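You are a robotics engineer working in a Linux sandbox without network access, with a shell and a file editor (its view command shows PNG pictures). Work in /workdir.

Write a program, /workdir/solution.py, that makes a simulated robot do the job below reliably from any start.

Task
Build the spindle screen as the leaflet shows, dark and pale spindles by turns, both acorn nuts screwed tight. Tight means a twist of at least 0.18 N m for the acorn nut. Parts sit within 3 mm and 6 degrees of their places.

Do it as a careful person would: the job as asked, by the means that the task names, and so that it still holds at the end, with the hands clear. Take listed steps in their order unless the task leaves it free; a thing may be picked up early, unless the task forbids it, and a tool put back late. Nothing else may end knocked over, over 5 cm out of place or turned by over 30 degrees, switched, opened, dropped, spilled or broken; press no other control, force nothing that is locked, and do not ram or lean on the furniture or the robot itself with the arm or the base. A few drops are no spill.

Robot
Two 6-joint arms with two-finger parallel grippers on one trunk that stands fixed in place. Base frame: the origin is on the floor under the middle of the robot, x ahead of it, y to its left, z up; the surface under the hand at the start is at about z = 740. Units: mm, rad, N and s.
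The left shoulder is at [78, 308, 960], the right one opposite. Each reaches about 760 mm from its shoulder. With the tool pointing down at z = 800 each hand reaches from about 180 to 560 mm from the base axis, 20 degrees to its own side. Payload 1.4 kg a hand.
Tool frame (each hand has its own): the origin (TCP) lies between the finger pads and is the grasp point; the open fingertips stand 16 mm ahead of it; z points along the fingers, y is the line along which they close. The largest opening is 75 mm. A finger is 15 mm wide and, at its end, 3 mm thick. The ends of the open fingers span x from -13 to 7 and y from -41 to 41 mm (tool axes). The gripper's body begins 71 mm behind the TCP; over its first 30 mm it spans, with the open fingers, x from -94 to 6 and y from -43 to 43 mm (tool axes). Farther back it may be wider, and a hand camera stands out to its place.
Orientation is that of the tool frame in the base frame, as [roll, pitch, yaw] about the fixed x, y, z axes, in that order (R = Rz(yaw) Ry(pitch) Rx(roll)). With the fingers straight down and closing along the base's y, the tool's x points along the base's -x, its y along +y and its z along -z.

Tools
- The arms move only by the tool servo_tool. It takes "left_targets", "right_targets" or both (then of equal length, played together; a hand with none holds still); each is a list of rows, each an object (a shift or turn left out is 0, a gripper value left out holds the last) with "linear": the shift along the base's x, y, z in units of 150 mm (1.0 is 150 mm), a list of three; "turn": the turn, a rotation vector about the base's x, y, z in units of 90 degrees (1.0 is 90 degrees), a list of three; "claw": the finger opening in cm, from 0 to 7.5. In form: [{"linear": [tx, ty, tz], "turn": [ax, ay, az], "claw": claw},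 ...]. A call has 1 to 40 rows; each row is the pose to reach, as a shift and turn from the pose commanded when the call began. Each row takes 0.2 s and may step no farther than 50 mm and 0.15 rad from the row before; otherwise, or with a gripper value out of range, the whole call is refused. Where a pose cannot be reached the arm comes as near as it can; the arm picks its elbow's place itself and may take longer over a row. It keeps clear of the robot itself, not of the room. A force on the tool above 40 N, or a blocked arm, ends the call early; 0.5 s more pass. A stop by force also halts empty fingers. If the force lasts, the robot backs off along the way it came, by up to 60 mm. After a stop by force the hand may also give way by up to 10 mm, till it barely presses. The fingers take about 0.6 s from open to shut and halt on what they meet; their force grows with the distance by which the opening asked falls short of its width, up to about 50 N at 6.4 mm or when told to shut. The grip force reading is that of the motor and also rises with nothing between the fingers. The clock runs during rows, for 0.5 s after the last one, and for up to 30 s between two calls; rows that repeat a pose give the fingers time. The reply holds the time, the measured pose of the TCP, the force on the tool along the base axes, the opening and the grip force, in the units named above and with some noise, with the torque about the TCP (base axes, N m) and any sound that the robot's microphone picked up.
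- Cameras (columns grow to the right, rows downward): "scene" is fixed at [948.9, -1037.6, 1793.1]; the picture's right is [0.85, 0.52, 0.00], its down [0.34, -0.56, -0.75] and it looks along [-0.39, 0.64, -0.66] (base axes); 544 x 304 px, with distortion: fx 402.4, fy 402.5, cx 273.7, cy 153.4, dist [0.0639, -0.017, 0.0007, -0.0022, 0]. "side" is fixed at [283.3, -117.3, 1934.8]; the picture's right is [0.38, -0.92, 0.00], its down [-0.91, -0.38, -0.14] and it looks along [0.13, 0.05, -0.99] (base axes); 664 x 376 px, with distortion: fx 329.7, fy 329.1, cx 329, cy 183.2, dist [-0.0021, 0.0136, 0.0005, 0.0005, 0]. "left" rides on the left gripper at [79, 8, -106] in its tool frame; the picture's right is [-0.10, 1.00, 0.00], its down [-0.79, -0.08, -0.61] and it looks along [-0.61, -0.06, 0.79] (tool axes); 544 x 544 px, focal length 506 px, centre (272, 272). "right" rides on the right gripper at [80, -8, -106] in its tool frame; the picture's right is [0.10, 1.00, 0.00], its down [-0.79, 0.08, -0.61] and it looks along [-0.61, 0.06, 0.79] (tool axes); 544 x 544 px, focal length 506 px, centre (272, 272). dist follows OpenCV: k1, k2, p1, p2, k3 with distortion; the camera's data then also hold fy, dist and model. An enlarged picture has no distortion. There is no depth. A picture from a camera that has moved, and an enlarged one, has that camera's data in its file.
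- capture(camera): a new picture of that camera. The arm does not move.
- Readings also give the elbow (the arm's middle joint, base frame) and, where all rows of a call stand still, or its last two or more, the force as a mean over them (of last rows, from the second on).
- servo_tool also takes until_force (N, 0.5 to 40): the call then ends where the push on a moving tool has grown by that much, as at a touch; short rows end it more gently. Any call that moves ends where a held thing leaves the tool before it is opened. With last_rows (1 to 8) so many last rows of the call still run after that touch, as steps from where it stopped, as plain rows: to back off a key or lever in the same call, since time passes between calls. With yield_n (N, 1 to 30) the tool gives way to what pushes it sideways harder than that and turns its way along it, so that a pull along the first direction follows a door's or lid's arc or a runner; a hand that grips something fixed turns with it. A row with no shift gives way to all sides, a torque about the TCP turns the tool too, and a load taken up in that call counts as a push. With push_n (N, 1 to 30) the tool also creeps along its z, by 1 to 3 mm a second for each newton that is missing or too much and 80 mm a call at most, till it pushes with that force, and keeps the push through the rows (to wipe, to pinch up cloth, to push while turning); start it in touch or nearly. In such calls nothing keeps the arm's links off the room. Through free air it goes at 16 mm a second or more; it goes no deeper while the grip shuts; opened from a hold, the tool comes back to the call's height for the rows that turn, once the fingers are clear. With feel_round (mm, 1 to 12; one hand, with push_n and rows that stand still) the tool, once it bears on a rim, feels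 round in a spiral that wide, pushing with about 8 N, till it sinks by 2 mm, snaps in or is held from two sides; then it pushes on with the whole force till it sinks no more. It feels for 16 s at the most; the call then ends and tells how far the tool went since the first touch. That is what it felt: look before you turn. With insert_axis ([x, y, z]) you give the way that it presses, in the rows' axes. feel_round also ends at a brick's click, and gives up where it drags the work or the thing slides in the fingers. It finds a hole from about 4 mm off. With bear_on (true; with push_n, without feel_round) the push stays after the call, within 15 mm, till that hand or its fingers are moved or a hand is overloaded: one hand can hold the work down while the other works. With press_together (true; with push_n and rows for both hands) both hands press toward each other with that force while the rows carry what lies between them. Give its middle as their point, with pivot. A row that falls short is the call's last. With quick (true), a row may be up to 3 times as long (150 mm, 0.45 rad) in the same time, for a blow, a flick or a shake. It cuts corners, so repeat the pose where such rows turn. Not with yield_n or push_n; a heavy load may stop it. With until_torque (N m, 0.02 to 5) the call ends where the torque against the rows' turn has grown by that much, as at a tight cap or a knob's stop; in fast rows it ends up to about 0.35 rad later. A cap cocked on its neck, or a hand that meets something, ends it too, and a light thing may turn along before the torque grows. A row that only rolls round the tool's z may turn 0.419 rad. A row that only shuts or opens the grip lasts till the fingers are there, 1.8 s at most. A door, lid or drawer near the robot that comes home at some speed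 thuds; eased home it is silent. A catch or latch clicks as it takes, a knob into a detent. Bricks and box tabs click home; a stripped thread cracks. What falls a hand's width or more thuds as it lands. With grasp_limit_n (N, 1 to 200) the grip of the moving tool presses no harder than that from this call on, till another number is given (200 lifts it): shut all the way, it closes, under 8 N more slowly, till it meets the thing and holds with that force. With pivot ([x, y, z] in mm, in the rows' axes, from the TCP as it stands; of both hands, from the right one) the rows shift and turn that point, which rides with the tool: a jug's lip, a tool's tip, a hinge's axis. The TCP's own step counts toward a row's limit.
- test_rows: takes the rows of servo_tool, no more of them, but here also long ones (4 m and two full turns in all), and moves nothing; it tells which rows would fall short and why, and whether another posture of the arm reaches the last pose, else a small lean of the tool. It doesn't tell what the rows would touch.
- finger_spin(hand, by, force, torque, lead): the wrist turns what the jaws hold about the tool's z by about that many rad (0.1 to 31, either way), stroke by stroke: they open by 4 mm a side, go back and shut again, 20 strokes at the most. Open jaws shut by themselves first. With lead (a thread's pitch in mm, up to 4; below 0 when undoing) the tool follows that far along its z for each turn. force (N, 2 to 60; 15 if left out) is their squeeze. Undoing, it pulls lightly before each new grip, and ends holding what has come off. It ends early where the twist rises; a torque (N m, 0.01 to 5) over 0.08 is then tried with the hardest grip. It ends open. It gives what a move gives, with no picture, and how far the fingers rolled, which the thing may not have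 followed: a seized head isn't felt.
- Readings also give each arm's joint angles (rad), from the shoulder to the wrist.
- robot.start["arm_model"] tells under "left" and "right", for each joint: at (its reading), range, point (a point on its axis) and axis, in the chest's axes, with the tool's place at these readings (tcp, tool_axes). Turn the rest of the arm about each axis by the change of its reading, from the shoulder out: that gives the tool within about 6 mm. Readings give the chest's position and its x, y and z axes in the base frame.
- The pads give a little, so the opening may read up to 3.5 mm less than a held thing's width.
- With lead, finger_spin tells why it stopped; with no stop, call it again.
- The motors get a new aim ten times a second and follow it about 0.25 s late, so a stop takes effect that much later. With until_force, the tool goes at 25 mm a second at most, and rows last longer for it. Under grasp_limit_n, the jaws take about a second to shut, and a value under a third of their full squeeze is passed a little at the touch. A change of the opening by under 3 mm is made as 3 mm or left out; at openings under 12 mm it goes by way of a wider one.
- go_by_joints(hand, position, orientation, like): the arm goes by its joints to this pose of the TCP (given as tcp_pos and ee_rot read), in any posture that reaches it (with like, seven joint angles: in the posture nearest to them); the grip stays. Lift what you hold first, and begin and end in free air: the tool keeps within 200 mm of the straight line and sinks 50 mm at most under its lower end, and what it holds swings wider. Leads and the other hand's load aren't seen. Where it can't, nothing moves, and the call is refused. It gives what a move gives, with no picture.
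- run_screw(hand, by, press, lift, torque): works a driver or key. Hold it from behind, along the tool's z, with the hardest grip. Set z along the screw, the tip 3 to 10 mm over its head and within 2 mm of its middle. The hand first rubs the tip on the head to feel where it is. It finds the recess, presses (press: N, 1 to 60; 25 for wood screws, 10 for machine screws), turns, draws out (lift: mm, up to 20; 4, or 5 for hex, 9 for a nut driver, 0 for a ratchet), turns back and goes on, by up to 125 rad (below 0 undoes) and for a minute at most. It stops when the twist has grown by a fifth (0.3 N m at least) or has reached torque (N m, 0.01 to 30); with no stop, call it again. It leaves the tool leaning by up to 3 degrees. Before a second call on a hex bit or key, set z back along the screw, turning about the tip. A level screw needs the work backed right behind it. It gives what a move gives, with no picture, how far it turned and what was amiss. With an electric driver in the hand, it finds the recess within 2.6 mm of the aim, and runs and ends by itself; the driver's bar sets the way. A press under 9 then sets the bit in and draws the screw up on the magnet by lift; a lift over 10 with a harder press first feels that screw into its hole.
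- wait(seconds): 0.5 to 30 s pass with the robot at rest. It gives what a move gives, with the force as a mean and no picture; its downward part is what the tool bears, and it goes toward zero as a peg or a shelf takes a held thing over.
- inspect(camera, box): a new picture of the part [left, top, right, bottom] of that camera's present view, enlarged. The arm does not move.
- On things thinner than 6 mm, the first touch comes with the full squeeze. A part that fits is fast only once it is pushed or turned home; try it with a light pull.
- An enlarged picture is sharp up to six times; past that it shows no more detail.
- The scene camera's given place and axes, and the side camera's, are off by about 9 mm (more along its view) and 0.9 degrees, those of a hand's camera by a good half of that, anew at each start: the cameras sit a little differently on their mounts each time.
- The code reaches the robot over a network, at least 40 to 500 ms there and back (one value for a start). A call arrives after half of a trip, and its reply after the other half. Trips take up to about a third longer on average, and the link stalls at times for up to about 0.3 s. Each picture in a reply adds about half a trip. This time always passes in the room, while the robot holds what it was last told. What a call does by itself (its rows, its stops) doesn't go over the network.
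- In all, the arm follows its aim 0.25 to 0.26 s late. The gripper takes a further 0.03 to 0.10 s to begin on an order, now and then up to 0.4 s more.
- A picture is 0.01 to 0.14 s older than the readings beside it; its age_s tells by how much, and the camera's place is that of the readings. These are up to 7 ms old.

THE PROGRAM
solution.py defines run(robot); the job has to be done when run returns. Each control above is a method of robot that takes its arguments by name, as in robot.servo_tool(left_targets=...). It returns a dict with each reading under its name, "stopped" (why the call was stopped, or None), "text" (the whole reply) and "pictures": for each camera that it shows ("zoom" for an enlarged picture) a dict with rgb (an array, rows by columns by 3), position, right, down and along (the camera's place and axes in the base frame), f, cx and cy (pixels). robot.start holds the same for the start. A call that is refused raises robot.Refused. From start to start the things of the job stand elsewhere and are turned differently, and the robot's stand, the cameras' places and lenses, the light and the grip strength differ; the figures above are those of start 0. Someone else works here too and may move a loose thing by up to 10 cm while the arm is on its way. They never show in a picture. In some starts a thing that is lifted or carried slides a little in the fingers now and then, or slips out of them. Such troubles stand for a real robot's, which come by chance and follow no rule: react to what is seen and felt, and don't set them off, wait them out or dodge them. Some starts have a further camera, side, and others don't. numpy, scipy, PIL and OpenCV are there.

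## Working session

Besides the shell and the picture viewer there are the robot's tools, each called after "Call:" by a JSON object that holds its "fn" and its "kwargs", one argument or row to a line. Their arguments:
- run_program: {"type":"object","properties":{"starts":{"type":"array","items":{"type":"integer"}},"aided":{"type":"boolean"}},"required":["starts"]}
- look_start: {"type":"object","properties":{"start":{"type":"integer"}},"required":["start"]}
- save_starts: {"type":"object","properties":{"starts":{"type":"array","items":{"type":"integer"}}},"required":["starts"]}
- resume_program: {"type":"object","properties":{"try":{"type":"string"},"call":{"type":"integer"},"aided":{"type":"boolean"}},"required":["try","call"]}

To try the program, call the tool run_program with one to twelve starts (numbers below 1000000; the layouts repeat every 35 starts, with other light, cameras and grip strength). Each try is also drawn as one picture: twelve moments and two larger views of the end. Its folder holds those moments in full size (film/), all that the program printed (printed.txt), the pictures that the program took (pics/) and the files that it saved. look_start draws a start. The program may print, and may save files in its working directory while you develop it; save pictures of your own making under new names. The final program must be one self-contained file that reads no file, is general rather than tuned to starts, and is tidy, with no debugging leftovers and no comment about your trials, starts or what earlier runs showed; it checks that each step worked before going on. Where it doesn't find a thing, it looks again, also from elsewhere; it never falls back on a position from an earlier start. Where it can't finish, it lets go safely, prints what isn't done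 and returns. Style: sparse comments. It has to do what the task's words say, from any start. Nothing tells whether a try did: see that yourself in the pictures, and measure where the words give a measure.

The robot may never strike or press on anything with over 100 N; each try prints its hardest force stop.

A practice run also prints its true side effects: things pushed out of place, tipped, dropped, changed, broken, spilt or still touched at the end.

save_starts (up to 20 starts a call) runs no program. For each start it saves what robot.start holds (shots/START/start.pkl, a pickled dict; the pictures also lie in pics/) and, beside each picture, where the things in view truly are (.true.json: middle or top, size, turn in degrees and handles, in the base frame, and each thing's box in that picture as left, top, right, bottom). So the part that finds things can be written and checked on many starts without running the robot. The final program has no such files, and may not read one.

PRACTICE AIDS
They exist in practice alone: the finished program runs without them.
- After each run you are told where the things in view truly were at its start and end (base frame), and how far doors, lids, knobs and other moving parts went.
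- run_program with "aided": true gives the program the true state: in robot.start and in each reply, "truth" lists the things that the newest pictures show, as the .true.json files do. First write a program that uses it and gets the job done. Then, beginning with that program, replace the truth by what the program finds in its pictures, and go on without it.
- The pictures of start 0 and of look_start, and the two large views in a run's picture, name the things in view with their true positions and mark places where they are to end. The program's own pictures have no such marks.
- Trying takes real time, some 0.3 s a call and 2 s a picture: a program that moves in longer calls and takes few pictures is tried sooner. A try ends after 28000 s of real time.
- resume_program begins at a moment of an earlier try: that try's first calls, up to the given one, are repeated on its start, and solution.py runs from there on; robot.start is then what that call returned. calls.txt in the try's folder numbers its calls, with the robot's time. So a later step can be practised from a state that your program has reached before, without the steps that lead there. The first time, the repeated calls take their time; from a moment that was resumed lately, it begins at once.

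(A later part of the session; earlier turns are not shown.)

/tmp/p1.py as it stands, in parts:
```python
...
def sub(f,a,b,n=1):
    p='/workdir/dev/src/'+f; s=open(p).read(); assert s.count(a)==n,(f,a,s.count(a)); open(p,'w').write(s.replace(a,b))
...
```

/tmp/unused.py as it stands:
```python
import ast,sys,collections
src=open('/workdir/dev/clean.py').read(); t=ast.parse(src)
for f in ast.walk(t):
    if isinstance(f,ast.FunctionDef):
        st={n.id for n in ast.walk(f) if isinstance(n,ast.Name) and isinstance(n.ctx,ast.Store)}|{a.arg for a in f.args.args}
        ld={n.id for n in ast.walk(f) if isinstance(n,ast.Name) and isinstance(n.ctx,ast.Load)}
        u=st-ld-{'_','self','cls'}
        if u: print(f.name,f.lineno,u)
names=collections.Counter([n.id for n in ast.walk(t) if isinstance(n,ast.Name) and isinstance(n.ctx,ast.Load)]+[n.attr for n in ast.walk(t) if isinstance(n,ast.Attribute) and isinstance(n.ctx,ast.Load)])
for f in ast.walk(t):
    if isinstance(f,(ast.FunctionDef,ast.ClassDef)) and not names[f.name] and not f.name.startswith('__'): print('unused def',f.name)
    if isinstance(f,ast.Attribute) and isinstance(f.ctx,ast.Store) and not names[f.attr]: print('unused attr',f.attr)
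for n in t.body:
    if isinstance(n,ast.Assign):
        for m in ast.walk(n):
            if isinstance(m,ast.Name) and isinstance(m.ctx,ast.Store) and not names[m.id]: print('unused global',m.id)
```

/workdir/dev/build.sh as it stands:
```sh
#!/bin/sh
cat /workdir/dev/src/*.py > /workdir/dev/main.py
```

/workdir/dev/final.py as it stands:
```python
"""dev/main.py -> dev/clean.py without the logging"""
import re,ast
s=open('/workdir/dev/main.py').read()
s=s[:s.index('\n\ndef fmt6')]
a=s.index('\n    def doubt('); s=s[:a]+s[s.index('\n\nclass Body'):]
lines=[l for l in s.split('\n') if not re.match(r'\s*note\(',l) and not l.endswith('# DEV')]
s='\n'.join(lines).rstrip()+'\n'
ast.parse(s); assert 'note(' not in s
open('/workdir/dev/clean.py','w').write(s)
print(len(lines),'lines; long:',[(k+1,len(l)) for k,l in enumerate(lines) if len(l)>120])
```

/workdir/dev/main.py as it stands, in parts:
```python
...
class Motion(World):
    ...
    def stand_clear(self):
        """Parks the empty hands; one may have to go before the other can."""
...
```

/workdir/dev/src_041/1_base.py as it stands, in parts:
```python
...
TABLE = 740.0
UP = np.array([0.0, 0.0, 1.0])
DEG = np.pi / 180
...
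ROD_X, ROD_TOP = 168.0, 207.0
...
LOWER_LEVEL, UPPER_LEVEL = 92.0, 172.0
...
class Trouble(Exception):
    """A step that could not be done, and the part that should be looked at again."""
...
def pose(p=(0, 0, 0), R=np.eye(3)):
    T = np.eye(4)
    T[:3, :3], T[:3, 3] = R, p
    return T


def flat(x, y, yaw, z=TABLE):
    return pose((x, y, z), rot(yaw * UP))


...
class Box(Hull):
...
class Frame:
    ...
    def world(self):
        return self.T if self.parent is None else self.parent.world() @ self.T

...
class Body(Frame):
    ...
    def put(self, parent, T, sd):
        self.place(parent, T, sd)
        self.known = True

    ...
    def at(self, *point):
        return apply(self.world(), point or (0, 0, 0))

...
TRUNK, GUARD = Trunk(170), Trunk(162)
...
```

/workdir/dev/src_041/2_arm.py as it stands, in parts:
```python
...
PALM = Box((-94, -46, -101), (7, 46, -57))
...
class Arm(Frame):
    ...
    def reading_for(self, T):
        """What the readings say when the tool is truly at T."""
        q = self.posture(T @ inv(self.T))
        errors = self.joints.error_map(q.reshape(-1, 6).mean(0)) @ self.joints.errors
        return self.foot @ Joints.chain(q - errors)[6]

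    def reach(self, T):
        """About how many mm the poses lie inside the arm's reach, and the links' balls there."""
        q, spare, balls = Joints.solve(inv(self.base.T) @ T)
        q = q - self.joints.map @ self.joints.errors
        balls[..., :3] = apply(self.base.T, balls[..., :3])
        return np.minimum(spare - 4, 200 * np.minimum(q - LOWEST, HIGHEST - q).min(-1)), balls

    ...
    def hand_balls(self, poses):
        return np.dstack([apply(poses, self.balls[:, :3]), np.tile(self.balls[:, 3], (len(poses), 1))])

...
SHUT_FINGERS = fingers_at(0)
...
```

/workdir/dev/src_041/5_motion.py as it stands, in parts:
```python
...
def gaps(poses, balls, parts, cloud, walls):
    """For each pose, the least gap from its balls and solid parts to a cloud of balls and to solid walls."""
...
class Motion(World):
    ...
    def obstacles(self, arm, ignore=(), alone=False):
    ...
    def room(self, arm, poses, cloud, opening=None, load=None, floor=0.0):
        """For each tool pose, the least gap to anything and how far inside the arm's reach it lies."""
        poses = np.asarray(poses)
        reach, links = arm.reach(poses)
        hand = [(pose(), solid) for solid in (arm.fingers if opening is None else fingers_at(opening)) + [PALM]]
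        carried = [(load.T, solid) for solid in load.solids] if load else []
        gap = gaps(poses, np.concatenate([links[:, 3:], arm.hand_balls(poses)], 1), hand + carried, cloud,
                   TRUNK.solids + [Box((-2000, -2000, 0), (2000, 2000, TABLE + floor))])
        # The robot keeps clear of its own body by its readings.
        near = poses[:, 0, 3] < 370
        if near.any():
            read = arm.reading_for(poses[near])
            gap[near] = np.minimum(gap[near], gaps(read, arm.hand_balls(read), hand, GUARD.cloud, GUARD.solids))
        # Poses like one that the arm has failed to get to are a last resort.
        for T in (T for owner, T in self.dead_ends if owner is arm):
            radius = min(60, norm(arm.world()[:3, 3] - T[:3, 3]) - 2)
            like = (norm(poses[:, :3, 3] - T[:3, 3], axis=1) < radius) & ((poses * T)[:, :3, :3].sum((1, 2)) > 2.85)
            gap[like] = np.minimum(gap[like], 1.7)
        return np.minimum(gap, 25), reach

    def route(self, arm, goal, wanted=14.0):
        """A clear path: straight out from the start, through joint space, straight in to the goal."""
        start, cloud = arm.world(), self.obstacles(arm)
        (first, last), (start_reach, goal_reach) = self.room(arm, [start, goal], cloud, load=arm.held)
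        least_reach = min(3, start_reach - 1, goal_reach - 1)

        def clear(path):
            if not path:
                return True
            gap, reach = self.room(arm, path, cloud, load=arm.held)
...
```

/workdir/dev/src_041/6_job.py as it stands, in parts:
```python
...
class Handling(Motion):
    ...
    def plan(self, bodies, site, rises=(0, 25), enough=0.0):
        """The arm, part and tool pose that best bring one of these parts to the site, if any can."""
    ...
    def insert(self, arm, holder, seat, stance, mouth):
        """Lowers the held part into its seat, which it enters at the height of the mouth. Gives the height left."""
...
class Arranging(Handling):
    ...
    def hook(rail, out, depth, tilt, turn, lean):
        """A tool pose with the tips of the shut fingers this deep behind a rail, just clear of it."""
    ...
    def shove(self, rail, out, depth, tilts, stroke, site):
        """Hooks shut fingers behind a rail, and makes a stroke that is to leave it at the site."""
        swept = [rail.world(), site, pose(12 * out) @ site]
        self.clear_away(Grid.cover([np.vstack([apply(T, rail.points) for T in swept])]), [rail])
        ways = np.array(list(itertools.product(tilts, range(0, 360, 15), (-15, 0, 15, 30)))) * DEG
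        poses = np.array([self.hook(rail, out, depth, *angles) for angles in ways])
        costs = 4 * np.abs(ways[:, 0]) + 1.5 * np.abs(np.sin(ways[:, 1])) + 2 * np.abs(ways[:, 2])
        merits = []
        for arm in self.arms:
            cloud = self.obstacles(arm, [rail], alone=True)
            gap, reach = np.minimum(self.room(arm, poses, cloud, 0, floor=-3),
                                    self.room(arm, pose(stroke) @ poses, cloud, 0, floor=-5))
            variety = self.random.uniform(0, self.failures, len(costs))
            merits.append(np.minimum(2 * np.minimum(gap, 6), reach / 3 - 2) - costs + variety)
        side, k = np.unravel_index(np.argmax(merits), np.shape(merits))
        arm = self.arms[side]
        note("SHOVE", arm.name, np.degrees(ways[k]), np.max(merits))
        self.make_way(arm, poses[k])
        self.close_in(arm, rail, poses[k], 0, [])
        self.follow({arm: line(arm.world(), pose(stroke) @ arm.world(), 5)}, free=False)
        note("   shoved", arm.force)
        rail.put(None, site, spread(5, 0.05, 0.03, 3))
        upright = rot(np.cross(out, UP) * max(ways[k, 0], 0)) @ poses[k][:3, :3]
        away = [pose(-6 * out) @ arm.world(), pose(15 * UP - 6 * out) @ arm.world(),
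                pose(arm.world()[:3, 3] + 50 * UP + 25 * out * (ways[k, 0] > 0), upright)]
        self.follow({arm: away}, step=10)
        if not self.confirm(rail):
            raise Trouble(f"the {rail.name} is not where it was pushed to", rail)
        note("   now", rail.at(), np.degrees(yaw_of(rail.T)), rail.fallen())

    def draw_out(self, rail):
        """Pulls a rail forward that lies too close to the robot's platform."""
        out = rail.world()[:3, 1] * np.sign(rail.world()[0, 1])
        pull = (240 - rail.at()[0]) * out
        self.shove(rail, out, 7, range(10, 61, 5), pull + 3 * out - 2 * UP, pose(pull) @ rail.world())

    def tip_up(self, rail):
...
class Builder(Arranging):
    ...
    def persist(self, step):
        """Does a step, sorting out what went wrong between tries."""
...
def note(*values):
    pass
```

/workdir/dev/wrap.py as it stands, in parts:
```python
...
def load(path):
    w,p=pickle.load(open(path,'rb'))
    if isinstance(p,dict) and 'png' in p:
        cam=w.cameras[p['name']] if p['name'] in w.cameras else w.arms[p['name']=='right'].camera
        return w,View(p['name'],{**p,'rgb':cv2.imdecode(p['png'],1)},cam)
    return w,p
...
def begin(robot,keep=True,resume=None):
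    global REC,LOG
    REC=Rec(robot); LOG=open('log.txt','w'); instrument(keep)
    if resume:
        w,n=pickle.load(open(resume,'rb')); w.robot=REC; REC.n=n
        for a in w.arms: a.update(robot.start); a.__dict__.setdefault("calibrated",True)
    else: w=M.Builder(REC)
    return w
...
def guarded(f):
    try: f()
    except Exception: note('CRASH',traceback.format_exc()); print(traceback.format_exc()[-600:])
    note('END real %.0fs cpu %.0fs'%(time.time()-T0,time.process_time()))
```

```bash
cd /workdir; cat > /tmp/h2.py <<'EOF'
exec(open('/tmp/h1.py').read().split("for depth in")[0])
ways=np.array(list(itertools.product(range(10,61,5),range(0,360,15),(-15,0,15,30))))*DEG
poses=np.array([w.hook(rail,out,7,*a) for a in ways])
costs=4*abs(ways[:,0])+1.5*abs(np.sin(ways[:,1]))+2*abs(ways[:,2])
rows=[]
for arm in w.arms:
    cloud=w.obstacles(arm,[rail],alone=True); things=cloud[:-len(TRUNK.cloud)]
    g0,r0=w.room(arm,poses,cloud,0,floor=-3); E=pose(stroke)@poses; g1,r1=w.room(arm,E,cloud,0,floor=-5)
    read=arm.reading_for(poses); gg=gaps(read,arm.hand_balls(read),hand,GUARD.cloud,GUARD.solids)
    read1=np.array([arm.reading_for(T) for T in poses]); gg1=gaps(read1,arm.hand_balls(read1),hand,GUARD.cloud,GUARD.solids)
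    def th(P): return gaps(P,np.concatenate([arm.reach(P)[1][:,3:],arm.hand_balls(P)],1),hand,things,[Box((-9,-9,-9),(0,0,0))])
    def fl(P,f): return gaps(P,np.concatenate([arm.reach(P)[1][:,3:],arm.hand_balls(P)],1),hand,np.full((3,4),-900.),[Box((-2000,-2000,0),(2000,2000,TABLE+f))])
    t0,t1=th(poses),th(E)
    m=np.minimum(2*np.minimum(np.minimum(g0,g1),6),np.minimum(r0,r1)/3-2)-costs
    for k in np.argsort(-m)[:9]:
        print(arm.name,np.degrees(ways[k]).round(),'merit %.1f start %.1f end %.1f | guard %.1f (%.1f) things %.1f %.1f reach %.0f'%(m[k],g0[k],g1[k],gg[k],gg1[k],t0[k],t1[k],min(r0[k],r1[k])))
EOF
python /tmp/h2.py; grep -h -A6 "SHOVE" runs/0{26_start1131,35_start1271,27_start1166}/log.txt | cut -c1-200 | head -60; cat /tmp/p1.py | head -12; cat dev/stress.py
```

```text
guard gap at stop [2.19]
[429.88 -14.99 740.  ] [180. -16. 740.] 92.99999999999999
left [ 40. 165.  15.] merit -10.5 start -3.4 end 3.0 | guard 1.5 (1.5) things 63.5 3.0 reach 101
left [ 40. 180.   0.] merit -11.0 start -4.1 end 1.8 | guard 2.9 (3.0) things 64.2 1.8 reach 45
left [ 40. 150.  15.] merit -11.7 start -3.8 end 2.1 | guard -2.9 (-2.8) things 36.4 2.1 reach 82
left [ 50. 150.   0.] merit -13.4 start -4.6 end -2.0 | guard -2.9 (-3.4) things 35.5 -2.0 reach 10
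left [ 50. 345.   0.] merit -13.4 start -4.8 end -0.7 | guard -1.9 (-1.4) things 47.1 -0.7 reach 10
left [ 50. 195.   0.] merit -14.5 start -5.3 end -4.7 | guard -1.8 (-2.1) things 49.0 -4.7 reach 7
left [ 35. 150.  30.] merit -14.9 start -4.5 end -5.3 | guard -1.6 (-2.0) things 43.2 -5.3 reach 113
left [ 50. 345.  15.] merit -15.4 start -3.6 end -5.5 | guard -0.9 (-1.0) things 46.6 -5.5 reach -2
left [ 45. 165.   0.] merit -15.6 start -6.1 end -0.2 | guard -0.7 (-0.3) things 60.9 -0.2 reach 28
right [40.  0. 15.] merit -11.9 start -4.3 end -1.7 | guard 9.3 (9.5) things 57.4 -1.7 reach 83
right [50. 15.  0.] merit -12.6 start -4.4 end -3.4 | guard 1.6 (1.7) things 35.0 -3.4 reach -15
right [40. 15. 15.] merit -12.7 start -4.5 end -1.7 | guard 3.5 (3.6) things 58.5 -1.7 reach 67
right [40. 30. 15.] merit -13.6 start -4.8 end -1.1 | guard -0.2 (-0.4) things 60.0 -1.1 reach 48
right [ 50. 345.   0.] merit -13.7 start -4.8 end -4.9 | guard 1.4 (1.4) things 16.5 -4.9 reach -13
right [ 40. 180.   0.] merit -13.9 start -4.1 end -5.5 | guard 8.5 (8.3) things 56.4 -5.5 reach -27
right [45.  0.  0.] merit -14.1 start -2.9 end -5.5 | guard 8.1 (7.8) things 40.2 -5.5 reach 5
right [40. 45. 15.] merit -14.2 start -4.9 end -0.4 | guard -0.1 (-0.1) things 60.9 -0.4 reach 27
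right [50.  0.  0.] merit -14.8 start 2.2 end -5.6 | guard 8.4 (8.0) things 23.9 -5.6 reach -19
[560 1170s] SHOVE left [ 40. 180.   0.] 1.21
[563 1180s]   pic 123 left study 0.3s jump 0.8 0.1 n 1 bad []
[563 1180s] seen True 0.81 [-0.5 -0.1 -0. ] [ 0.   0.  -0.1]
[565 1183s]   pic 124 left study 0.4s jump 0.6 0.1 n 1 bad []
[565 1183s] seen True 0.80 [-0.7 -0.1 -0. ] [ 0.  0. -0.]
[567 1187s] settled 0.96 [0.2 0.5 0.8] [-0.2 -0.   0. ]
[568 1191s]    shoved [-6.   3.2  4.6]
import re
def sub(f,a,b,n=1):
    p='/workdir/dev/src/'+f; s=open(p).read(); assert s.count(a)==n,(f,a,s.count(a)); open(p,'w').write(s.replace(a,b))
sub('1_base.py','import itertools\nfrom functools','import itertools\nfrom contextlib import suppress\nfrom functools')
sub('2_arm.py','''        self.reading, self.opening, self.held = None, None, None
        self.note(start)''','''        self.reading, self.opening, self.held, self.calibrated = None, None, None, False
        self.update(start)''')
sub('2_arm.py','    def note(self, reply):','    def update(self, reply):')
sub('2_arm.py','''        self.read(pose(reply[self.name + "_tcp_pos"], Rotation.from_euler("xyz", reply[self.name + "_ee_rot"]).as_matrix()))''',
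'''        self.squeeze = reply[self.name + "_gripper_force"]
        R = Rotation.from_euler("xyz", reply[self.name + "_ee_rot"]).as_matrix()
        self.read(pose(reply[self.name + "_tcp_pos"], R))''')
"""mock on jittered layouts; spindles are put in by decree unless 'full' is given"""
import sys; sys.path.insert(0,'/workdir/dev')
from mock import *
def jitter(w,rg,amount):
    g=rg.uniform(-9,9)
    for a in w.arms: a.base.T=pose((g,0,0))@a.base.T
    for b in w.loose: b.T=pose((g,0,0))@b.T
    w.bare=np.roll(w.bare,int(round(g/3)),0)
    for b in w.loose:
        free=w.free_table([o for o in w.loose if o is not b]); g0=w.gap_at(free,b,[b.T])[0]
        for _ in range(30):
            r=amount*(4 if b in w.nuts else 1)
            T=flat(*(b.T[:2,3]+rg.uniform(-r,r,2)),yaw_of(b.T)+rg.uniform(-1,1)*amount/4*DEG)
            if w.gap_at(free,b,[T])[0]>=min(g0,20) and (b not in w.nuts or T[0,3]>200): b.T=T; break
class Noisy(Mock):
    def forget(s,b): pass
    def carry(s,path,holds):
        super().carry(path,holds)
        if len(holds)==1: s.plinth.T=s.plinth.T@flat(*s.rg.normal(0,(4,3,1.2*DEG)),0)
def go(args,verbose=False):
    s,seed,amount,full=args
    w=make(s,seed); w.__class__=Noisy; w.rg=rg=np.random.default_rng(1000*s+seed); w.random=np.random.default_rng(seed); jitter(w,rg,amount)
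    t=time.process_time(); ev=[]; cur=['']
    def note(*a):
        if verbose and a[0] in('TROUBLE','MOVE','STOW','SHOVE','NO WAY','STOPPED','MISSED','plan'): print(cur[0],*map(fmt,a))
        if a[0] in('TROUBLE','MOVE','STOW','SHOVE'): ev.append(cur[0][:12]+': '+' '.join(map(fmt,a)))
    M.note=note; name=''
    if verbose: print([(b.name,b.at()[:2].round(),round(np.degrees(yaw_of(b.T)))) for b in w.loose])
    try:
        for name,step in w.steps():
            cur[0]=name
            if not full:
                if name.startswith('spindle'):
                    holder,seat,shade=step.args
                    next(p for p in w.spindles if shade in p.name and p.root() is not w.plinth).put(holder,seat,w.SEATED); continue
                if name.startswith(('check','tight','finding')): continue
            w.persist(step)
        res='ok'
    except Trouble as e: res='FAIL %s: %s'%(name,e)
    except Exception: res='CRASH '+traceback.format_exc()
    nt=sum('TROUBLE' in e for e in ev)
    print(s,seed,res,'troubles',nt,'moves',sum('MOVE' in e for e in ev),'stows',sum('STOW' in e for e in ev),'cpu %.0f'%(time.process_time()-t),flush=True)
    if res!='ok': print('\n'.join('     '+e[:130] for e in ev[:5]),flush=True)
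    return w if verbose else res=='ok'
if __name__=='__main__':
    from multiprocessing import Pool
    L=eval(sys.argv[1]); S=eval(sys.argv[2])
    with Pool(2) as p: R=p.map(go,[(s,k,float(sys.argv[3]),len(sys.argv)>4) for k in S for s in L],1)
    print('ok',sum(R),'of',len(R))
```

```bash
cd /workdir; diff -r dev/src dev/src_041 && echo "src = src_041"; cat > /tmp/p29.py <<'EOF'
exec(open('/tmp/p1.py').read().split("sub('1_base.py'")[0])
sub('5_motion.py','''        # The robot keeps clear of its own body by its readings.
        near = poses[:, 0, 3] < 370
        if near.any():
            read = arm.reading_for(poses[near])
            gap[near] = np.minimum(gap[near], gaps(read, arm.hand_balls(read), hand, GUARD.cloud, GUARD.solids))
        # Poses like one that the arm has failed to get to are a last resort.
        for T in (T for owner, T in self.dead_ends if owner is arm):
            radius = min(60, norm(arm.world()[:3, 3] - T[:3, 3]) - 2)
            like = (norm(poses[:, :3, 3] - T[:3, 3], axis=1) < radius) & ((poses * T)[:, :3, :3].sum((1, 2)) > 2.85)
            gap[like] = np.minimum(gap[like], 1.7)
        return np.minimum(gap, 25), reach
''','''        near = poses[:, 0, 3] < 370
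        if near.any():
            gap[near] = np.minimum(gap[near], self.leeway(arm, poses[near], hand))
        # Poses like one that the arm has failed to get to are a last resort.
        return np.minimum(gap, np.where(self.failed_at(arm, poses), 1.7, 25)), reach

    @staticmethod
    def leeway(arm, poses, hand):
        """The gap to the robot's own body as its guard sees it, which goes by the readings."""
        read = arm.reading_for(poses)
        return gaps(read, arm.hand_balls(read), hand, GUARD.cloud, GUARD.solids)

    def failed_at(self, arm, poses):
        """For each pose, how often the arm has failed to get to one like it."""
        count = np.zeros(len(poses))
        for T in (T for owner, T in self.dead_ends if owner is arm):
            radius = min(60, norm(arm.world()[:3, 3] - T[:3, 3]) - 2)
            count += (norm(poses[:, :3, 3] - T[:3, 3], axis=1) < radius) & ((poses * T)[:, :3, :3].sum((1, 2)) > 2.85)
        return count
''')
sub('6_job.py','''        merits = []
        for arm in self.arms:
            cloud = self.obstacles(arm, [rail], alone=True)
''','''        merits, hand = [], [(pose(), solid) for solid in SHUT_FINGERS + [PALM]]
        for arm in self.arms:
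            cloud = self.obstacles(arm, [rail], alone=True)
''')
sub('6_job.py','''            variety = self.random.uniform(0, self.failures, len(costs))
            merits.append(np.minimum(2 * np.minimum(gap, 6), reach / 3 - 2) - costs + variety)
''','''            risk = np.maximum(6 - self.leeway(arm, poses, hand), 0) + 8 * self.failed_at(arm, poses)
            variety = self.random.uniform(0, self.failures, len(costs))
            merits.append(np.minimum(2 * np.minimum(gap, 6), reach / 3 - 2) - costs - risk + variety)
''')
sub('6_job.py','''        """Pulls a rail forward that lies too close to the robot's platform."""
        out = rail.world()[:3, 1] * np.sign(rail.world()[0, 1])
        pull = (240 - rail.at()[0]) * out
        self.shove(rail, out, 7, range(10, 61, 5), pull + 3 * out - 2 * UP, pose(pull) @ rail.world())
''','''        """Pulls a rail away from the robot's platform. A hand that must lean far has room for a short stroke only."""
        for x in (215, 240) if rail.at()[0] < 197 else (240,):
            out = rail.world()[:3, 1] * np.sign(rail.world()[0, 1])
            pull, depth = (x - rail.at()[0]) * out, max(7 - len(self.dead_ends), 5)
            self.shove(rail, out, depth, range(10, 61, 5), pull + 3 * out - 2 * UP, pose(pull) @ rail.world())
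''')
EOF
python /tmp/p29.py && sh dev/build.sh
cat > /tmp/h3.py <<'EOF'
import sys; sys.path.insert(0,'/workdir/dev')
from mock import *
def one(case):
    w=pickle.load(open('/tmp/w11_new.pkl','rb')); rg=np.random.default_rng(case); ev=[]
    if case==0: g,B,J=4.5,((2,-7,1),(-11,-7,3)),((-0.2,-0.3,0.4,-1.8,0.2,-0.5),(0,0.4,0.3,-4.1,0.5,0.8))
    else:
        g=rg.uniform(-8,8); B=[(g+rg.normal(0,6),0,0) for _ in 'lr']; J=[(0,0,0,rg.normal(0,3),0,0) for _ in 'lr']
    w.plinth.put(None,flat(414+g,-24,np.pi/2),np.zeros(6)+1e-3); w.inlaid.put(None,flat(180+g,-24,93*DEG),np.zeros(6)+1e-3)
    for a,b,j in zip(w.arms,B,J):
        a.base.T=pose(a.foot[:3,3]+b); a.joints.errors[:6]=np.array(j)*DEG; a.read(a.reading)
    hand=[(pose(),s) for s in SHUT_FINGERS+[PALM]]; ci=w.close_in
    def close_in(arm,body,stance,opening,ignore):
        if opening==0:
            lee=w.leeway(arm,stance[None],hand)[0]; ev.append('lee %.1f'%lee)
            if lee<2: w.dead_ends.append((arm,stance)); raise Trouble('guard',body)
        return ci(arm,body,stance,opening,ignore)
    w.close_in=close_in
    M.note=lambda *a: a[0] in('SHOVE','TROUBLE','STOW','plan','NO WAY') and ev.append(' '.join(map(fmt,a[:4]))[:60])
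    try: w.persist(partial(w.fit_rail,w.inlaid,UPPER_LEVEL)); res='ok'
    except Trouble as e: res='FAIL %s'%e
    return '%d g %.0f %s: %s'%(case,g,res,' | '.join(ev))
from multiprocessing import Pool
with Pool(2) as p:
    for r in p.imap(one,range(12)): print(r,flush=True)
EOF
time python /tmp/h3.py | grep -v "^Trouble" | cut -c1-700; grep -l SHOVE runs/*/log.txt
```

```text
src = src_041
0 g 4 ok: plan inlaid rail -99 None | SHOVE left [ 50. 180.   0.] 2.1 | lee 7.1 | SHOVE left [ 25. 180.   0.] 10.3 | lee 14.2 | plan inlaid rail 10.1 ('left', [-0.64, 0.0, -0.77, 0.0, 0.0,
1 g 0 ok: plan inlaid rail -99 None | SHOVE right [55.  0.  0.] -2.4 | lee 10.4 | SHOVE left [ 30. 180.   0.] 9.9 | lee 12.5 | plan inlaid rail 10.1 ('left', [-0.64, 0.0, -0.77, 0.0, 0.0,
2 g -4 ok: plan inlaid rail -99 None | SHOVE right [55.  0.  0.] -9.1 | lee 19.0 | SHOVE left [ 25. 180.   0.] 10.3 | lee 11.0 | plan inlaid rail 10.1 ('left', [-0.64, 0.0, -0.77, 0.0, 0.0,
3 g -7 ok: plan inlaid rail -99 None | SHOVE left [55.  0.  0.] -14.2 | lee 12.3 | TROUBLE Trouble('the hand does not get to the inlaid rail')  | plan inlaid rail -99 None | SHOVE left [55.  0.  0.] -13.3 | lee 12.3 | NO WAY left [180. -23. 802.] | TROUBLE Trouble('there is no clear way for the left arm')  | plan inlaid rail -99 None | SHOVE left [ 50. 180.   0.] -11.7 | lee 14.8 | SHOVE right [25.  0. 15.] 11.7 | lee 19.1 | plan inlaid rail 7.3 ('right', [0.64, 0.0, -0.77, -42.0, -0.
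4 g 7 ok: plan inlaid rail -99 None | SHOVE left [ 50. 180.   0.] 6.3 | lee 11.3 | SHOVE left [ 25. 180.   0.] 10.3 | lee 12.6 | plan inlaid rail 10.1 ('left', [-0.64, 0.0, -0.77, -0.0, 0.0
5 g 5 ok: plan inlaid rail -99 None | SHOVE left [ 50. 180.   0.] 2.8 | lee 13.3 | SHOVE left [ 25. 180.   0.] 10.3 | lee 20.9 | plan inlaid rail 10.1 ('left', [-0.64, 0.0, -0.77, 0.0, 0.0,
6 g 1 ok: plan inlaid rail -99 None | SHOVE right [55.  0.  0.] -4.3 | lee 19.5 | NO WAY right [180. -58. 781.] | TROUBLE Trouble('there is no clear way for the right arm')  | plan inlaid rail -99 None | SHOVE right [ 50. 180.   0.] -6.7 | lee 24.4 | SHOVE right [30.  0.  0.] 10.9 | lee 38.1 | plan inlaid rail 8.5 ('right', [0.5, 0.0, -0.87, 0.0, 0.0, 2
7 g 2 ok: plan inlaid rail -99 None | SHOVE right [50.  0.  0.] -5.2 | lee 3.3 | SHOVE left [ 25. 180.   0.] 10.3 | lee 8.8 | plan inlaid rail 10.1 ('left', [-0.64, 0.0, -0.77, 0.0, 0.0,
8 g -3 ok: plan inlaid rail -99 None | SHOVE left [ 50. 180.   0.] -8.1 | lee 7.9 | SHOVE left [ 25. 180.   0.] 10.3 | lee 25.5 | plan inlaid rail 10.1 ('left', [-0.64, 0.0, -0.77, 0.0, 0.0,
9 g 6 ok: plan inlaid rail -99 None | SHOVE left [ 50. 180.   0.] 6.5 | lee 9.0 | SHOVE left [ 25. 180.   0.] 10.3 | lee 11.2 | plan inlaid rail 10.1 ('left', [-0.64, 0.0, -0.77, 0.0, 0.0,
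10 g 7 ok: plan inlaid rail -99 None | SHOVE left [ 45. 180.   0.] 6.1 | lee 10.2 | SHOVE left [ 25. 180.   0.] 10.3 | lee 14.2 | plan inlaid rail 10.1 ('left', [-0.64, 0.0, -0.77, 0.0, 0.0,
11 g -6 FAIL the inlaid rail can't be found: plan inlaid rail -99 None | SHOVE left [ 55. 180.   0.] -18.9 | lee -3.2 | TROUBLE Trouble('guard')  | plan inlaid rail -99 None | SHOVE right [55.  0.  0.] -15.7 | lee -0.9 | TROUBLE Trouble('guard')  | plan inlaid rail -99 None | SHOVE right [ 50. 180.   0.] -13.3 | lee 0.3 | TROUBLE Trouble('guard')  | TROUBLE Trouble("the inlaid rail can't be found")  | TROUBLE Trouble("the inlaid rail can't be found")  | TROUBLE Trouble("the inlaid rail can't be found")  | TROUBLE Trouble("the inlaid rail can't be found") 
runs/032_start1236/log.txt
runs/033_start1236/log.txt
runs/035_start1271/log.txt
runs/035_start1276/log.txt
real	1m13.645s
user	2m3.870s
sys	0m0.894s
```

```bash
cd /workdir; cat > /tmp/p30.py <<'EOF'
exec(open('/tmp/p1.py').read().split("sub('1_base.py'")[0])
sub('6_job.py','''            risk = np.maximum(6 - self.leeway(arm, poses, hand), 0) + 8 * self.failed_at(arm, poses)
''','''            risk = (np.maximum(6 - self.leeway(arm, poses, hand), 0) + np.maximum(-reach, 0) / 2
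                    + 8 * self.failed_at(arm, poses))
''')
EOF
python /tmp/p30.py && sh dev/build.sh
cat > dev/t_draw.py <<'EOF'
import sys; sys.path.insert(0,'/workdir/dev')
from wrap import *
import main as M
def run(robot):
    w=begin(robot,keep=False)
    def job():
        w.persist(w.survey); w.persist(w.bring_plinth)
        note('===== draw',w.inlaid.at())
        w.persist(lambda: w.inlaid.at()[0]<232 and w.draw_out(w.inlaid))
        w.stand_clear(); print('DRAWN',w.inlaid.at())
    guarded(job)
EOF
cp dev/t_draw.py solution.py
```

```text
(no output)
```

Call:
{"fn": "run_program", "kwargs": {
  "starts": [1376,1166,1201,1341]
}}

```text
start 1376: the program ran to its end; ended at 337 s after 145 calls; force stops 0; side effects: none; picture: runs/045_start1376/film.png
truly, at the start (base frame, mm): screen plinth middle [509.0, -22.0, 843.0], turned -92.0 degrees; bobbin spindle middle [488.0, -289.0, 789.0], turned -102.0 degrees; ball spindle middle [387.0, 366.0, 789.0], turned -106.0 degrees; bobbin spindle middle [477.0, -338.0, 789.0], turned -102.0 degrees; ball spindle middle [401.0, 414.0, 789.0], turned -106.0 degrees; ball spindle middle [373.0, 318.0, 789.0], turned -106.0 degrees; bobbin spindle middle [467.0, -387.0, 789.0], turned -102.0 degrees; ball spindle middle [359.0, 270.0, 789.0], turned -106.0 degrees; bobbin spindle middle [456.0, -436.0, 789.0], turned -102.0 degrees; ball spindle middle [447.0, 374.0, 789.0], turned -106.0 degrees; ball spindle middle [433.0, 326.0, 789.0], turned -106.0 degrees; bobbin spindle middle [526.0, -374.0, 789.0], turned -102.0 degrees; ball spindle middle [419.0, 278.0, 789.0], turned -106.0 degrees; bobbin spindle middle [515.0, -423.0, 789.0], turned -102.0 degrees; pierced rail middle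 [279.0, -60.0, 751.0], turned -78.0 degrees; inlaid rail middle [180.0, -16.0, 751.0], turned 93.0 degrees
truly, at the end (base frame, mm): screen plinth middle [410.0, -14.0, 843.0], turned -90.0 degrees; bobbin spindle middle [488.0, -289.0, 789.0], turned -102.0 degrees; ball spindle middle [387.0, 366.0, 789.0], turned -106.0 degrees; bobbin spindle middle [477.0, -338.0, 789.0], turned -102.0 degrees; ball spindle middle [401.0, 414.0, 789.0], turned -106.0 degrees; ball spindle middle [373.0, 318.0, 789.0], turned -106.0 degrees; bobbin spindle middle [467.0, -387.0, 789.0], turned -102.0 degrees; ball spindle middle [359.0, 270.0, 789.0], turned -106.0 degrees; bobbin spindle middle [456.0, -436.0, 789.0], turned -102.0 degrees; ball spindle middle [447.0, 374.0, 789.0], turned -106.0 degrees; ball spindle middle [433.0, 326.0, 789.0], turned -106.0 degrees; bobbin spindle middle [526.0, -374.0, 789.0], turned -102.0 degrees; ball spindle middle [419.0, 278.0, 789.0], turned -106.0 degrees; bobbin spindle middle [515.0, -423.0, 789.0], turned -102.0 degrees; pierced rail middle [297.0, -118.0, 751.0], turned -90.0 degrees; inlaid rail middle [216.0, -16.0, 751.0], turned 92.0 degrees
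Trouble: the inlaid rail is not where it was.
DRAWN [225.3  -16.41 739.99]

start 1166: the program ran to its end; ended at 290 s after 129 calls; force stops 0; side effects: none; picture: runs/045_start1166/film.png
truly, at the start (base frame, mm): screen plinth middle [509.0, -22.0, 843.0], turned -92.0 degrees; bobbin spindle middle [488.0, -289.0, 789.0], turned -102.0 degrees; ball spindle middle [387.0, 366.0, 789.0], turned -106.0 degrees; bobbin spindle middle [477.0, -338.0, 789.0], turned -102.0 degrees; ball spindle middle [401.0, 414.0, 789.0], turned -106.0 degrees; ball spindle middle [373.0, 318.0, 789.0], turned -106.0 degrees; bobbin spindle middle [467.0, -387.0, 789.0], turned -102.0 degrees; ball spindle middle [359.0, 270.0, 789.0], turned -106.0 degrees; bobbin spindle middle [456.0, -436.0, 789.0], turned -102.0 degrees; ball spindle middle [447.0, 374.0, 789.0], turned -106.0 degrees; ball spindle middle [433.0, 326.0, 789.0], turned -106.0 degrees; bobbin spindle middle [526.0, -374.0, 789.0], turned -102.0 degrees; ball spindle middle [419.0, 278.0, 789.0], turned -106.0 degrees; bobbin spindle middle [515.0, -423.0, 789.0], turned -102.0 degrees; pierced rail middle [279.0, -60.0, 751.0], turned -78.0 degrees; inlaid rail middle [180.0, -16.0, 751.0], turned 93.0 degrees
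truly, at the end (base frame, mm): screen plinth middle [412.0, -12.0, 843.0], turned -90.0 degrees; bobbin spindle middle [488.0, -289.0, 789.0], turned -102.0 degrees; ball spindle middle [387.0, 366.0, 789.0], turned -106.0 degrees; bobbin spindle middle [477.0, -338.0, 789.0], turned -102.0 degrees; ball spindle middle [401.0, 414.0, 789.0], turned -106.0 degrees; ball spindle middle [373.0, 318.0, 789.0], turned -106.0 degrees; bobbin spindle middle [467.0, -387.0, 789.0], turned -102.0 degrees; ball spindle middle [359.0, 270.0, 789.0], turned -106.0 degrees; bobbin spindle middle [456.0, -436.0, 789.0], turned -102.0 degrees; ball spindle middle [447.0, 374.0, 789.0], turned -106.0 degrees; ball spindle middle [433.0, 326.0, 789.0], turned -106.0 degrees; bobbin spindle middle [526.0, -374.0, 789.0], turned -102.0 degrees; ball spindle middle [419.0, 278.0, 789.0], turned -106.0 degrees; bobbin spindle middle [515.0, -423.0, 789.0], turned -102.0 degrees; pierced rail middle [306.0, -137.0, 751.0], turned -90.0 degrees; inlaid rail middle [227.0, -11.0, 751.0], turned 93.0 degrees
DRAWN [226.88 -13.28 739.98]

start 1201: the program ran to its end; ended at 279 s after 134 calls; force stops 0; side effects: none; picture: runs/045_start1201/film.png
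truly, at the start (base frame, mm): screen plinth middle [509.0, -23.0, 843.0], turned -92.0 degrees; bobbin spindle middle [488.0, -289.0, 789.0], turned -102.0 degrees; ball spindle middle [387.0, 366.0, 789.0], turned -106.0 degrees; bobbin spindle middle [477.0, -338.0, 789.0], turned -102.0 degrees; ball spindle middle [402.0, 413.0, 789.0], turned -106.0 degrees; ball spindle middle [373.0, 318.0, 789.0], turned -106.0 degrees; bobbin spindle middle [466.0, -387.0, 789.0], turned -102.0 degrees; ball spindle middle [359.0, 270.0, 789.0], turned -106.0 degrees; bobbin spindle middle [456.0, -436.0, 789.0], turned -102.0 degrees; ball spindle middle [447.0, 374.0, 789.0], turned -106.0 degrees; ball spindle middle [433.0, 326.0, 789.0], turned -106.0 degrees; bobbin spindle middle [526.0, -374.0, 789.0], turned -102.0 degrees; ball spindle middle [419.0, 278.0, 789.0], turned -106.0 degrees; bobbin spindle middle [515.0, -423.0, 789.0], turned -102.0 degrees; pierced rail middle [279.0, -60.0, 751.0], turned -78.0 degrees; inlaid rail middle [180.0, -16.0, 751.0], turned 93.0 degrees
truly, at the end (base frame, mm): screen plinth middle [413.0, -15.0, 843.0], turned -90.0 degrees; bobbin spindle middle [488.0, -289.0, 789.0], turned -102.0 degrees; ball spindle middle [387.0, 366.0, 789.0], turned -106.0 degrees; bobbin spindle middle [477.0, -338.0, 789.0], turned -102.0 degrees; ball spindle middle [402.0, 413.0, 789.0], turned -106.0 degrees; ball spindle middle [373.0, 318.0, 789.0], turned -106.0 degrees; bobbin spindle middle [466.0, -387.0, 789.0], turned -102.0 degrees; ball spindle middle [359.0, 270.0, 789.0], turned -106.0 degrees; bobbin spindle middle [456.0, -436.0, 789.0], turned -102.0 degrees; ball spindle middle [447.0, 374.0, 789.0], turned -106.0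 degrees; ball spindle middle [433.0, 326.0, 789.0], turned -106.0 degrees; bobbin spindle middle [526.0, -374.0, 789.0], turned -102.0 degrees; ball spindle middle [419.0, 278.0, 789.0], turned -106.0 degrees; bobbin spindle middle [515.0, -423.0, 789.0], turned -102.0 degrees; pierced rail middle [300.0, -141.0, 751.0], turned -90.0 degrees; inlaid rail middle [220.0, -9.0, 751.0], turned 93.0 degrees
DRAWN [225.69  -9.35 739.99]

start 1341: the program ran to its end; ended at 278 s after 133 calls; force stops 0; side effects: none; picture: runs/045_start1341/film.png
truly, at the start (base frame, mm): screen plinth middle [509.0, -23.0, 843.0], turned -92.0 degrees; bobbin spindle middle [488.0, -289.0, 789.0], turned -102.0 degrees; ball spindle middle [387.0, 366.0, 789.0], turned -106.0 degrees; bobbin spindle middle [477.0, -338.0, 789.0], turned -102.0 degrees; ball spindle middle [402.0, 413.0, 789.0], turned -106.0 degrees; ball spindle middle [373.0, 318.0, 789.0], turned -106.0 degrees; bobbin spindle middle [466.0, -387.0, 789.0], turned -102.0 degrees; ball spindle middle [359.0, 270.0, 789.0], turned -106.0 degrees; bobbin spindle middle [456.0, -436.0, 789.0], turned -102.0 degrees; ball spindle middle [447.0, 374.0, 789.0], turned -106.0 degrees; ball spindle middle [433.0, 326.0, 789.0], turned -106.0 degrees; bobbin spindle middle [526.0, -374.0, 789.0], turned -102.0 degrees; ball spindle middle [419.0, 278.0, 789.0], turned -106.0 degrees; bobbin spindle middle [515.0, -423.0, 789.0], turned -102.0 degrees; pierced rail middle [279.0, -60.0, 751.0], turned -78.0 degrees; inlaid rail middle [180.0, -16.0, 751.0], turned 93.0 degrees
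truly, at the end (base frame, mm): screen plinth middle [409.0, -15.0, 843.0], turned -90.0 degrees; bobbin spindle middle [488.0, -289.0, 789.0], turned -102.0 degrees; ball spindle middle [387.0, 366.0, 789.0], turned -106.0 degrees; bobbin spindle middle [477.0, -338.0, 789.0], turned -102.0 degrees; ball spindle middle [402.0, 413.0, 789.0], turned -106.0 degrees; ball spindle middle [373.0, 318.0, 789.0], turned -106.0 degrees; bobbin spindle middle [466.0, -387.0, 789.0], turned -102.0 degrees; ball spindle middle [359.0, 270.0, 789.0], turned -106.0 degrees; bobbin spindle middle [456.0, -436.0, 789.0], turned -102.0 degrees; ball spindle middle [447.0, 374.0, 789.0], turned -106.0 degrees; ball spindle middle [433.0, 326.0, 789.0], turned -106.0 degrees; bobbin spindle middle [526.0, -374.0, 789.0], turned -102.0 degrees; ball spindle middle [419.0, 278.0, 789.0], turned -106.0 degrees; bobbin spindle middle [515.0, -423.0, 789.0], turned -102.0 degrees; pierced rail middle [303.0, -138.0, 751.0], turned -90.0 degrees; inlaid rail middle [225.0, -11.0, 751.0], turned 93.0 degrees
DRAWN [226.85 -11.51 739.99]
```

```bash
cd /workdir; cp dev/clean_041.py solution.py; for s in 1376 1166 1201 1341; do echo == $s; sed -n '/===== draw/,$p' runs/045_start$s/log.txt | grep -E "SHOVE|shoved|now|!!|TROUBLE|settled|SOUND|=====|STOW" | cut -c1-220; done
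```

```text
== 1376
[79 173s] ===== draw [188.6 -16.  740. ]
[87 194s] settled 0.36 [-0.2  0.1  0.3] [-0.1  0.1 -0.4]
[92 200s] STOW pierced rail [ 304. -120.] 90.00 39.00
[103 214s] SHOVE right [50.  0. 15.] 7.99
[106 222s] TROUBLE Trouble('the inlaid rail is not where it was') 
[112 243s] SHOVE left [ 50. 180.  15.] 8.45
[121 270s] settled 0.93 [ 0.8 -0.3 -0.2] [ 0.1 -0.2 -0.1]
[122 272s]    shoved [-5.   0.9  2.7]
[128 298s]    now [204.1 -16.2 740. ] 89.83 False
[128 298s] SHOVE right [35.  0.  0.] 10.50
[138 316s] settled 1.09 [-0.3 -0.7  0.8] [-0.2  0.4  0. ]
[139 319s]    shoved [-5.3 -2.3  3.9]
[143 328s]    now [225.3 -16.4 740. ] 91.61 False
== 1166
[72 154s] ===== draw [178.  -18.5 740. ]
[82 177s] settled 0.84 [0.2 0.  0.8] [-0.3  0.2 -0.1]
[87 182s] STOW pierced rail [ 304. -140.] 90.00 34.18
[97 195s] SHOVE right [ 55. 180.   0.] -3.59
[104 211s] settled 0.56 [-0.2 -0.5  0.1] [-0.2 -0.1  0.4]
[105 214s]    shoved [-4.5 -1.6  4.3]
[110 229s]    now [204.9 -15.2 740. ] 92.52 False
[110 229s] SHOVE left [ 35. 180.   0.] 9.56
[119 254s] settled 0.95 [ 0.6 -0.2  0.8] [ 0.1 -0.2  0. ]
[120 256s]    shoved [-5.   3.9  3.4]
[127 281s]    now [226.9 -13.3 740. ] 93.36 False
== 1201
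[74 155s] ===== draw [184.4 -16.5 740. ]
[84 175s] settled 1.05 [ 0.3 -0.6  0.8] [-0.1 -0.1 -0.3]
[89 180s] STOW pierced rail [ 304. -140.] 90.00 39.00
[100 192s] SHOVE right [55.  0. 15.] 5.03
[108 204s] settled 1.02 [ 0.1 -0.6  0.8] [ 0.4 -0.3 -0. ]
[109 207s]    shoved [-3.6 -2.   4.9]
[114 218s]    now [203.5 -12.  740. ] 92.21 False
[114 218s] SHOVE left [ 35. 180.   0.] 9.56
[124 244s] settled 1.10 [0.9 0.6 0.3] [ 0.3 -0.   0. ]
[125 247s]    shoved [-5.   3.3  2.7]
[132 271s]    now [225.7  -9.4 740. ] 92.88 False
== 1341
[73 153s] ===== draw [179.9 -17.  740. ]
[84 174s] settled 0.96 [-0.6 -0.3  0.7] [-0.2 -0.1 -0.2]
[89 179s] STOW pierced rail [ 304. -140.] 90.00 37.18
[100 192s] SHOVE right [55.  0. 15.] -0.60
[108 205s] settled 1.17 [-0.  -0.3  1.1] [-0.  -0.2  0.2]
[109 207s]    shoved [-5.3 -2.1  3.6]
[114 218s]    now [202. -15. 740.] 92.15 False
[114 218s] SHOVE left [ 35. 180.   0.] 9.56
[123 244s] settled 0.91 [0.8 0.2 0.4] [-0.1  0.2  0.4]
[124 246s]    shoved [-5.6  3.5  4. ]
[131 270s]    now [226.8 -11.5 740. ] 92.88 False
```

```bash
cd /workdir; grep -h -A22 "SHOVE" runs/035_start1271/log.txt | grep -E "now|plan" | head -4 | cut -c1-160
cat > /tmp/h4.py <<'EOF'
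import sys; sys.path.insert(0,'/workdir/dev')
from mock import *
for x in (204,215,222,226,232):
  for px,b in ((410,0),(410,10),(425,-8)):
    w=pickle.load(open('/tmp/w11_new.pkl','rb')); w.failures=0
    w.plinth.put(None,flat(px,-14,np.pi/2),np.zeros(6)+1e-3); w.inlaid.put(None,flat(x,-12,93*DEG),np.zeros(6)+1e-3)
    for a in w.arms: a.base.T=pose(a.foot[:3,3]+(b,0,0)); a.read(a.reading)
    M.note=lambda *a: print(x,px,b,*map(fmt,a))
    m=ROD_TOP-UPPER_LEVEL
    w.plan([w.inlaid],w.plinth.world()@pose(UPPER_LEVEL*UP),(0,m/2,m+20),2.0)
EOF
python /tmp/h4.py
```

```text
[576 1220s]    now [226.2 -14.7 740. ] 94.68 False
[576 1220s] plan inlaid rail 8.07 ('left', [-0.64, 0.0, -0.77, -42.0, 0.0, 21.0])
204 410 0 plan inlaid rail -99 None
204 410 10 plan inlaid rail -99 None
204 425 -8 plan inlaid rail -99 None
215 410 0 plan inlaid rail -99 None
215 410 10 plan inlaid rail -99 None
215 425 -8 plan inlaid rail -99 None
222 410 0 plan inlaid rail 2.8 ('right', [0.64, 0.0, -0.77, -63.0, -0.0, 21.0])
222 410 10 plan inlaid rail 2.9 ('right', [0.64, 0.0, -0.77, -63.0, -0.0, 21.0])
222 425 -8 plan inlaid rail 2.8 ('right', [0.64, 0.0, -0.77, -63.0, -0.0, 21.0])
226 410 0 plan inlaid rail 7.9 ('right', [0.64, 0.0, -0.77, -42.0, 0.0, 21.0])
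226 410 10 plan inlaid rail 7.9 ('right', [0.64, 0.0, -0.77, -42.0, 0.0, 21.0])
226 425 -8 plan inlaid rail 7.9 ('right', [0.64, 0.0, -0.77, -42.0, 0.0, 21.0])
232 410 0 plan inlaid rail 10.1 ('left', [-0.64, 0.0, -0.77, 0.0, 0.0, 21.0])
232 410 10 plan inlaid rail 10.1 ('left', [-0.64, 0.0, -0.77, 0.0, 0.0, 21.0])
232 425 -8 plan inlaid rail 10.1 ('left', [-0.64, 0.0, -0.77, 0.0, 0.0, 21.0])
```

```bash
cd /workdir; sh dev/build.sh; python dev/final.py; python /tmp/unused.py; diff dev/clean_041.py dev/clean.py; awk 'length>120' dev/clean.py | wc -l; python - <<'EOF'
import os,re
used={int(m.group(1)) for r in os.listdir('runs') if (m:=re.match(r'\d+_start(\d+)',r))}|{int(s) for s in os.listdir('shots')}
print(max(used))
last={}
for r in sorted(os.listdir('runs')):
    m=re.match(r'(\d+)_start(\d+)',r)
    if m and int(m.group(1))>=28 and int(m.group(1)) not in(31,32,33,34,44,45): last.setdefault(int(m.group(2))%35,[]).append(int(m.group(1)))
for l in range(35): print(l,last.get(l))
EOF
```

```text
2367 lines; long: []
outline 135 {'step'}
unused def run
1300d1299
<         # The robot keeps clear of its own body by its readings.
1303,1304c1302
<             read = arm.reading_for(poses[near])
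<             gap[near] = np.minimum(gap[near], gaps(read, arm.hand_balls(read), hand, GUARD.cloud, GUARD.solids))
---
>             gap[near] = np.minimum(gap[near], self.leeway(arm, poses[near], hand))
1305a1304,1314
>         return np.minimum(gap, np.where(self.failed_at(arm, poses), 1.7, 25)), reach
> 
>     @staticmethod
>     def leeway(arm, poses, hand):
>         """The gap to the robot's own body as its guard sees it, which goes by the readings."""
>         read = arm.reading_for(poses)
>         return gaps(read, arm.hand_balls(read), hand, GUARD.cloud, GUARD.solids)
> 
>     def failed_at(self, arm, poses):
>         """For each pose, how often the arm has failed to get to one like it."""
>         count = np.zeros(len(poses))
1308,1310c1317,1318
<             like = (norm(poses[:, :3, 3] - T[:3, 3], axis=1) < radius) & ((poses * T)[:, :3, :3].sum((1, 2)) > 2.85)
<             gap[like] = np.minimum(gap[like], 1.7)
<         return np.minimum(gap, 25), reach
---
>             count += (norm(poses[:, :3, 3] - T[:3, 3], axis=1) < radius) & ((poses * T)[:, :3, :3].sum((1, 2)) > 2.85)
>         return count
1847c1855
<         merits = []
---
>         merits, hand = [], [(pose(), solid) for solid in SHUT_FINGERS + [PALM]]
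1851a1860,1861
>             risk = (np.maximum(6 - self.leeway(arm, poses, hand), 0) + np.maximum(-reach, 0) / 2
>                     + 8 * self.failed_at(arm, poses))
1853c1863
<             merits.append(np.minimum(2 * np.minimum(gap, 6), reach / 3 - 2) - costs + variety)
---
>             merits.append(np.minimum(2 * np.minimum(gap, 6), reach / 3 - 2) - costs - risk + variety)
1868,1871c1878,1882
<         """Pulls a rail forward that lies too close to the robot's platform."""
<         out = rail.world()[:3, 1] * np.sign(rail.world()[0, 1])
<         pull = (240 - rail.at()[0]) * out
<         self.shove(rail, out, 7, range(10, 61, 5), pull + 3 * out - 2 * UP, pose(pull) @ rail.world())
---
>         """Pulls a rail away from the robot's platform. A hand that must lean far has room for a short stroke only."""
>         for x in (215, 240) if rail.at()[0] < 197 else (240,):
>             out = rail.world()[:3, 1] * np.sign(rail.world()[0, 1])
>             pull, depth = (x - rail.at()[0]) * out, max(7 - len(self.dead_ends), 5)
>             self.shove(rail, out, depth, range(10, 61, 5), pull + 3 * out - 2 * UP, pose(pull) @ rail.world())
0
1416
0 [30, 36]
1 [28, 42]
2 [30, 36, 40]
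3 [30]
4 [28, 36]
5 [30, 42]
6 [28, 36, 38, 40]
7 [30]
8 [30, 36, 42]
9 [30]
10 [28, 36, 37, 40]
11 [28, 30, 35, 40, 42]
12 [30, 36]
13 [29, 35]
14 [30, 35]
15 [28, 35, 40, 42]
16 [28, 35, 40, 42, 42]
17 [35, 42]
18 [30, 36]
19 [28, 40]
20 [35, 42]
21 [35, 40]
22 [35]
23 [35, 40]
24 [28, 36]
25 [35, 42]
26 [28, 40]
27 [28, 35]
28 [36]
29 [40]
30 [42]
31 [36]
32 [30]
33 [28, 40]
34 [36, 42]
```

```bash
cd /workdir; (python dev/mock.py 11 & python dev/mock.py 16; wait) | cut -c1-150; cp dev/clean.py dev/clean_046.py; cp -r dev/src dev/src_046; cp dev/clean_046.py solution.py; python -c "import ast;ast.parse(open('solution.py').read())"; grep -c "note(\|DEV\|open(" solution.py
```

```text
start 11 ok calls 603 pics 172 t 1452 cpu 23
     bringing the plint: MOVE [509. -23.] -92.0 [430. -15.] -90.0 2
     bringing the plint: STOW nut [320.  80.] 0.0 39.0
     the inlaid rail: plan inlaid rail -99 None
     the inlaid rail: SHOVE right [55.  0. 15.] 0.1
     the inlaid rail: SHOVE left [ 25. 180.   0.] 10.3
start 16 ok calls 652 pics 182 t 1569 cpu 29
     bringing the plint: MOVE [543.   7.] -172.0 [458.  12.] -176.1 1
     bringing the plint: MOVE [458.  11.] -176.1 [ 360. -105.] -100.0 2
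     bringing the plint: STOW nut [ 464. -180.] 0.0 39.0
     bringing the plint: STOW inlaid rail [ 264. -400.] -66.0 28.8
     the pierced rail: plan pierced rail -99 None
     the pierced rail: STOW nut [312. 360.] 0.0 36.6
     the pierced rail: SHOVE left [ 10. 270.   0.] 9.8
0
```

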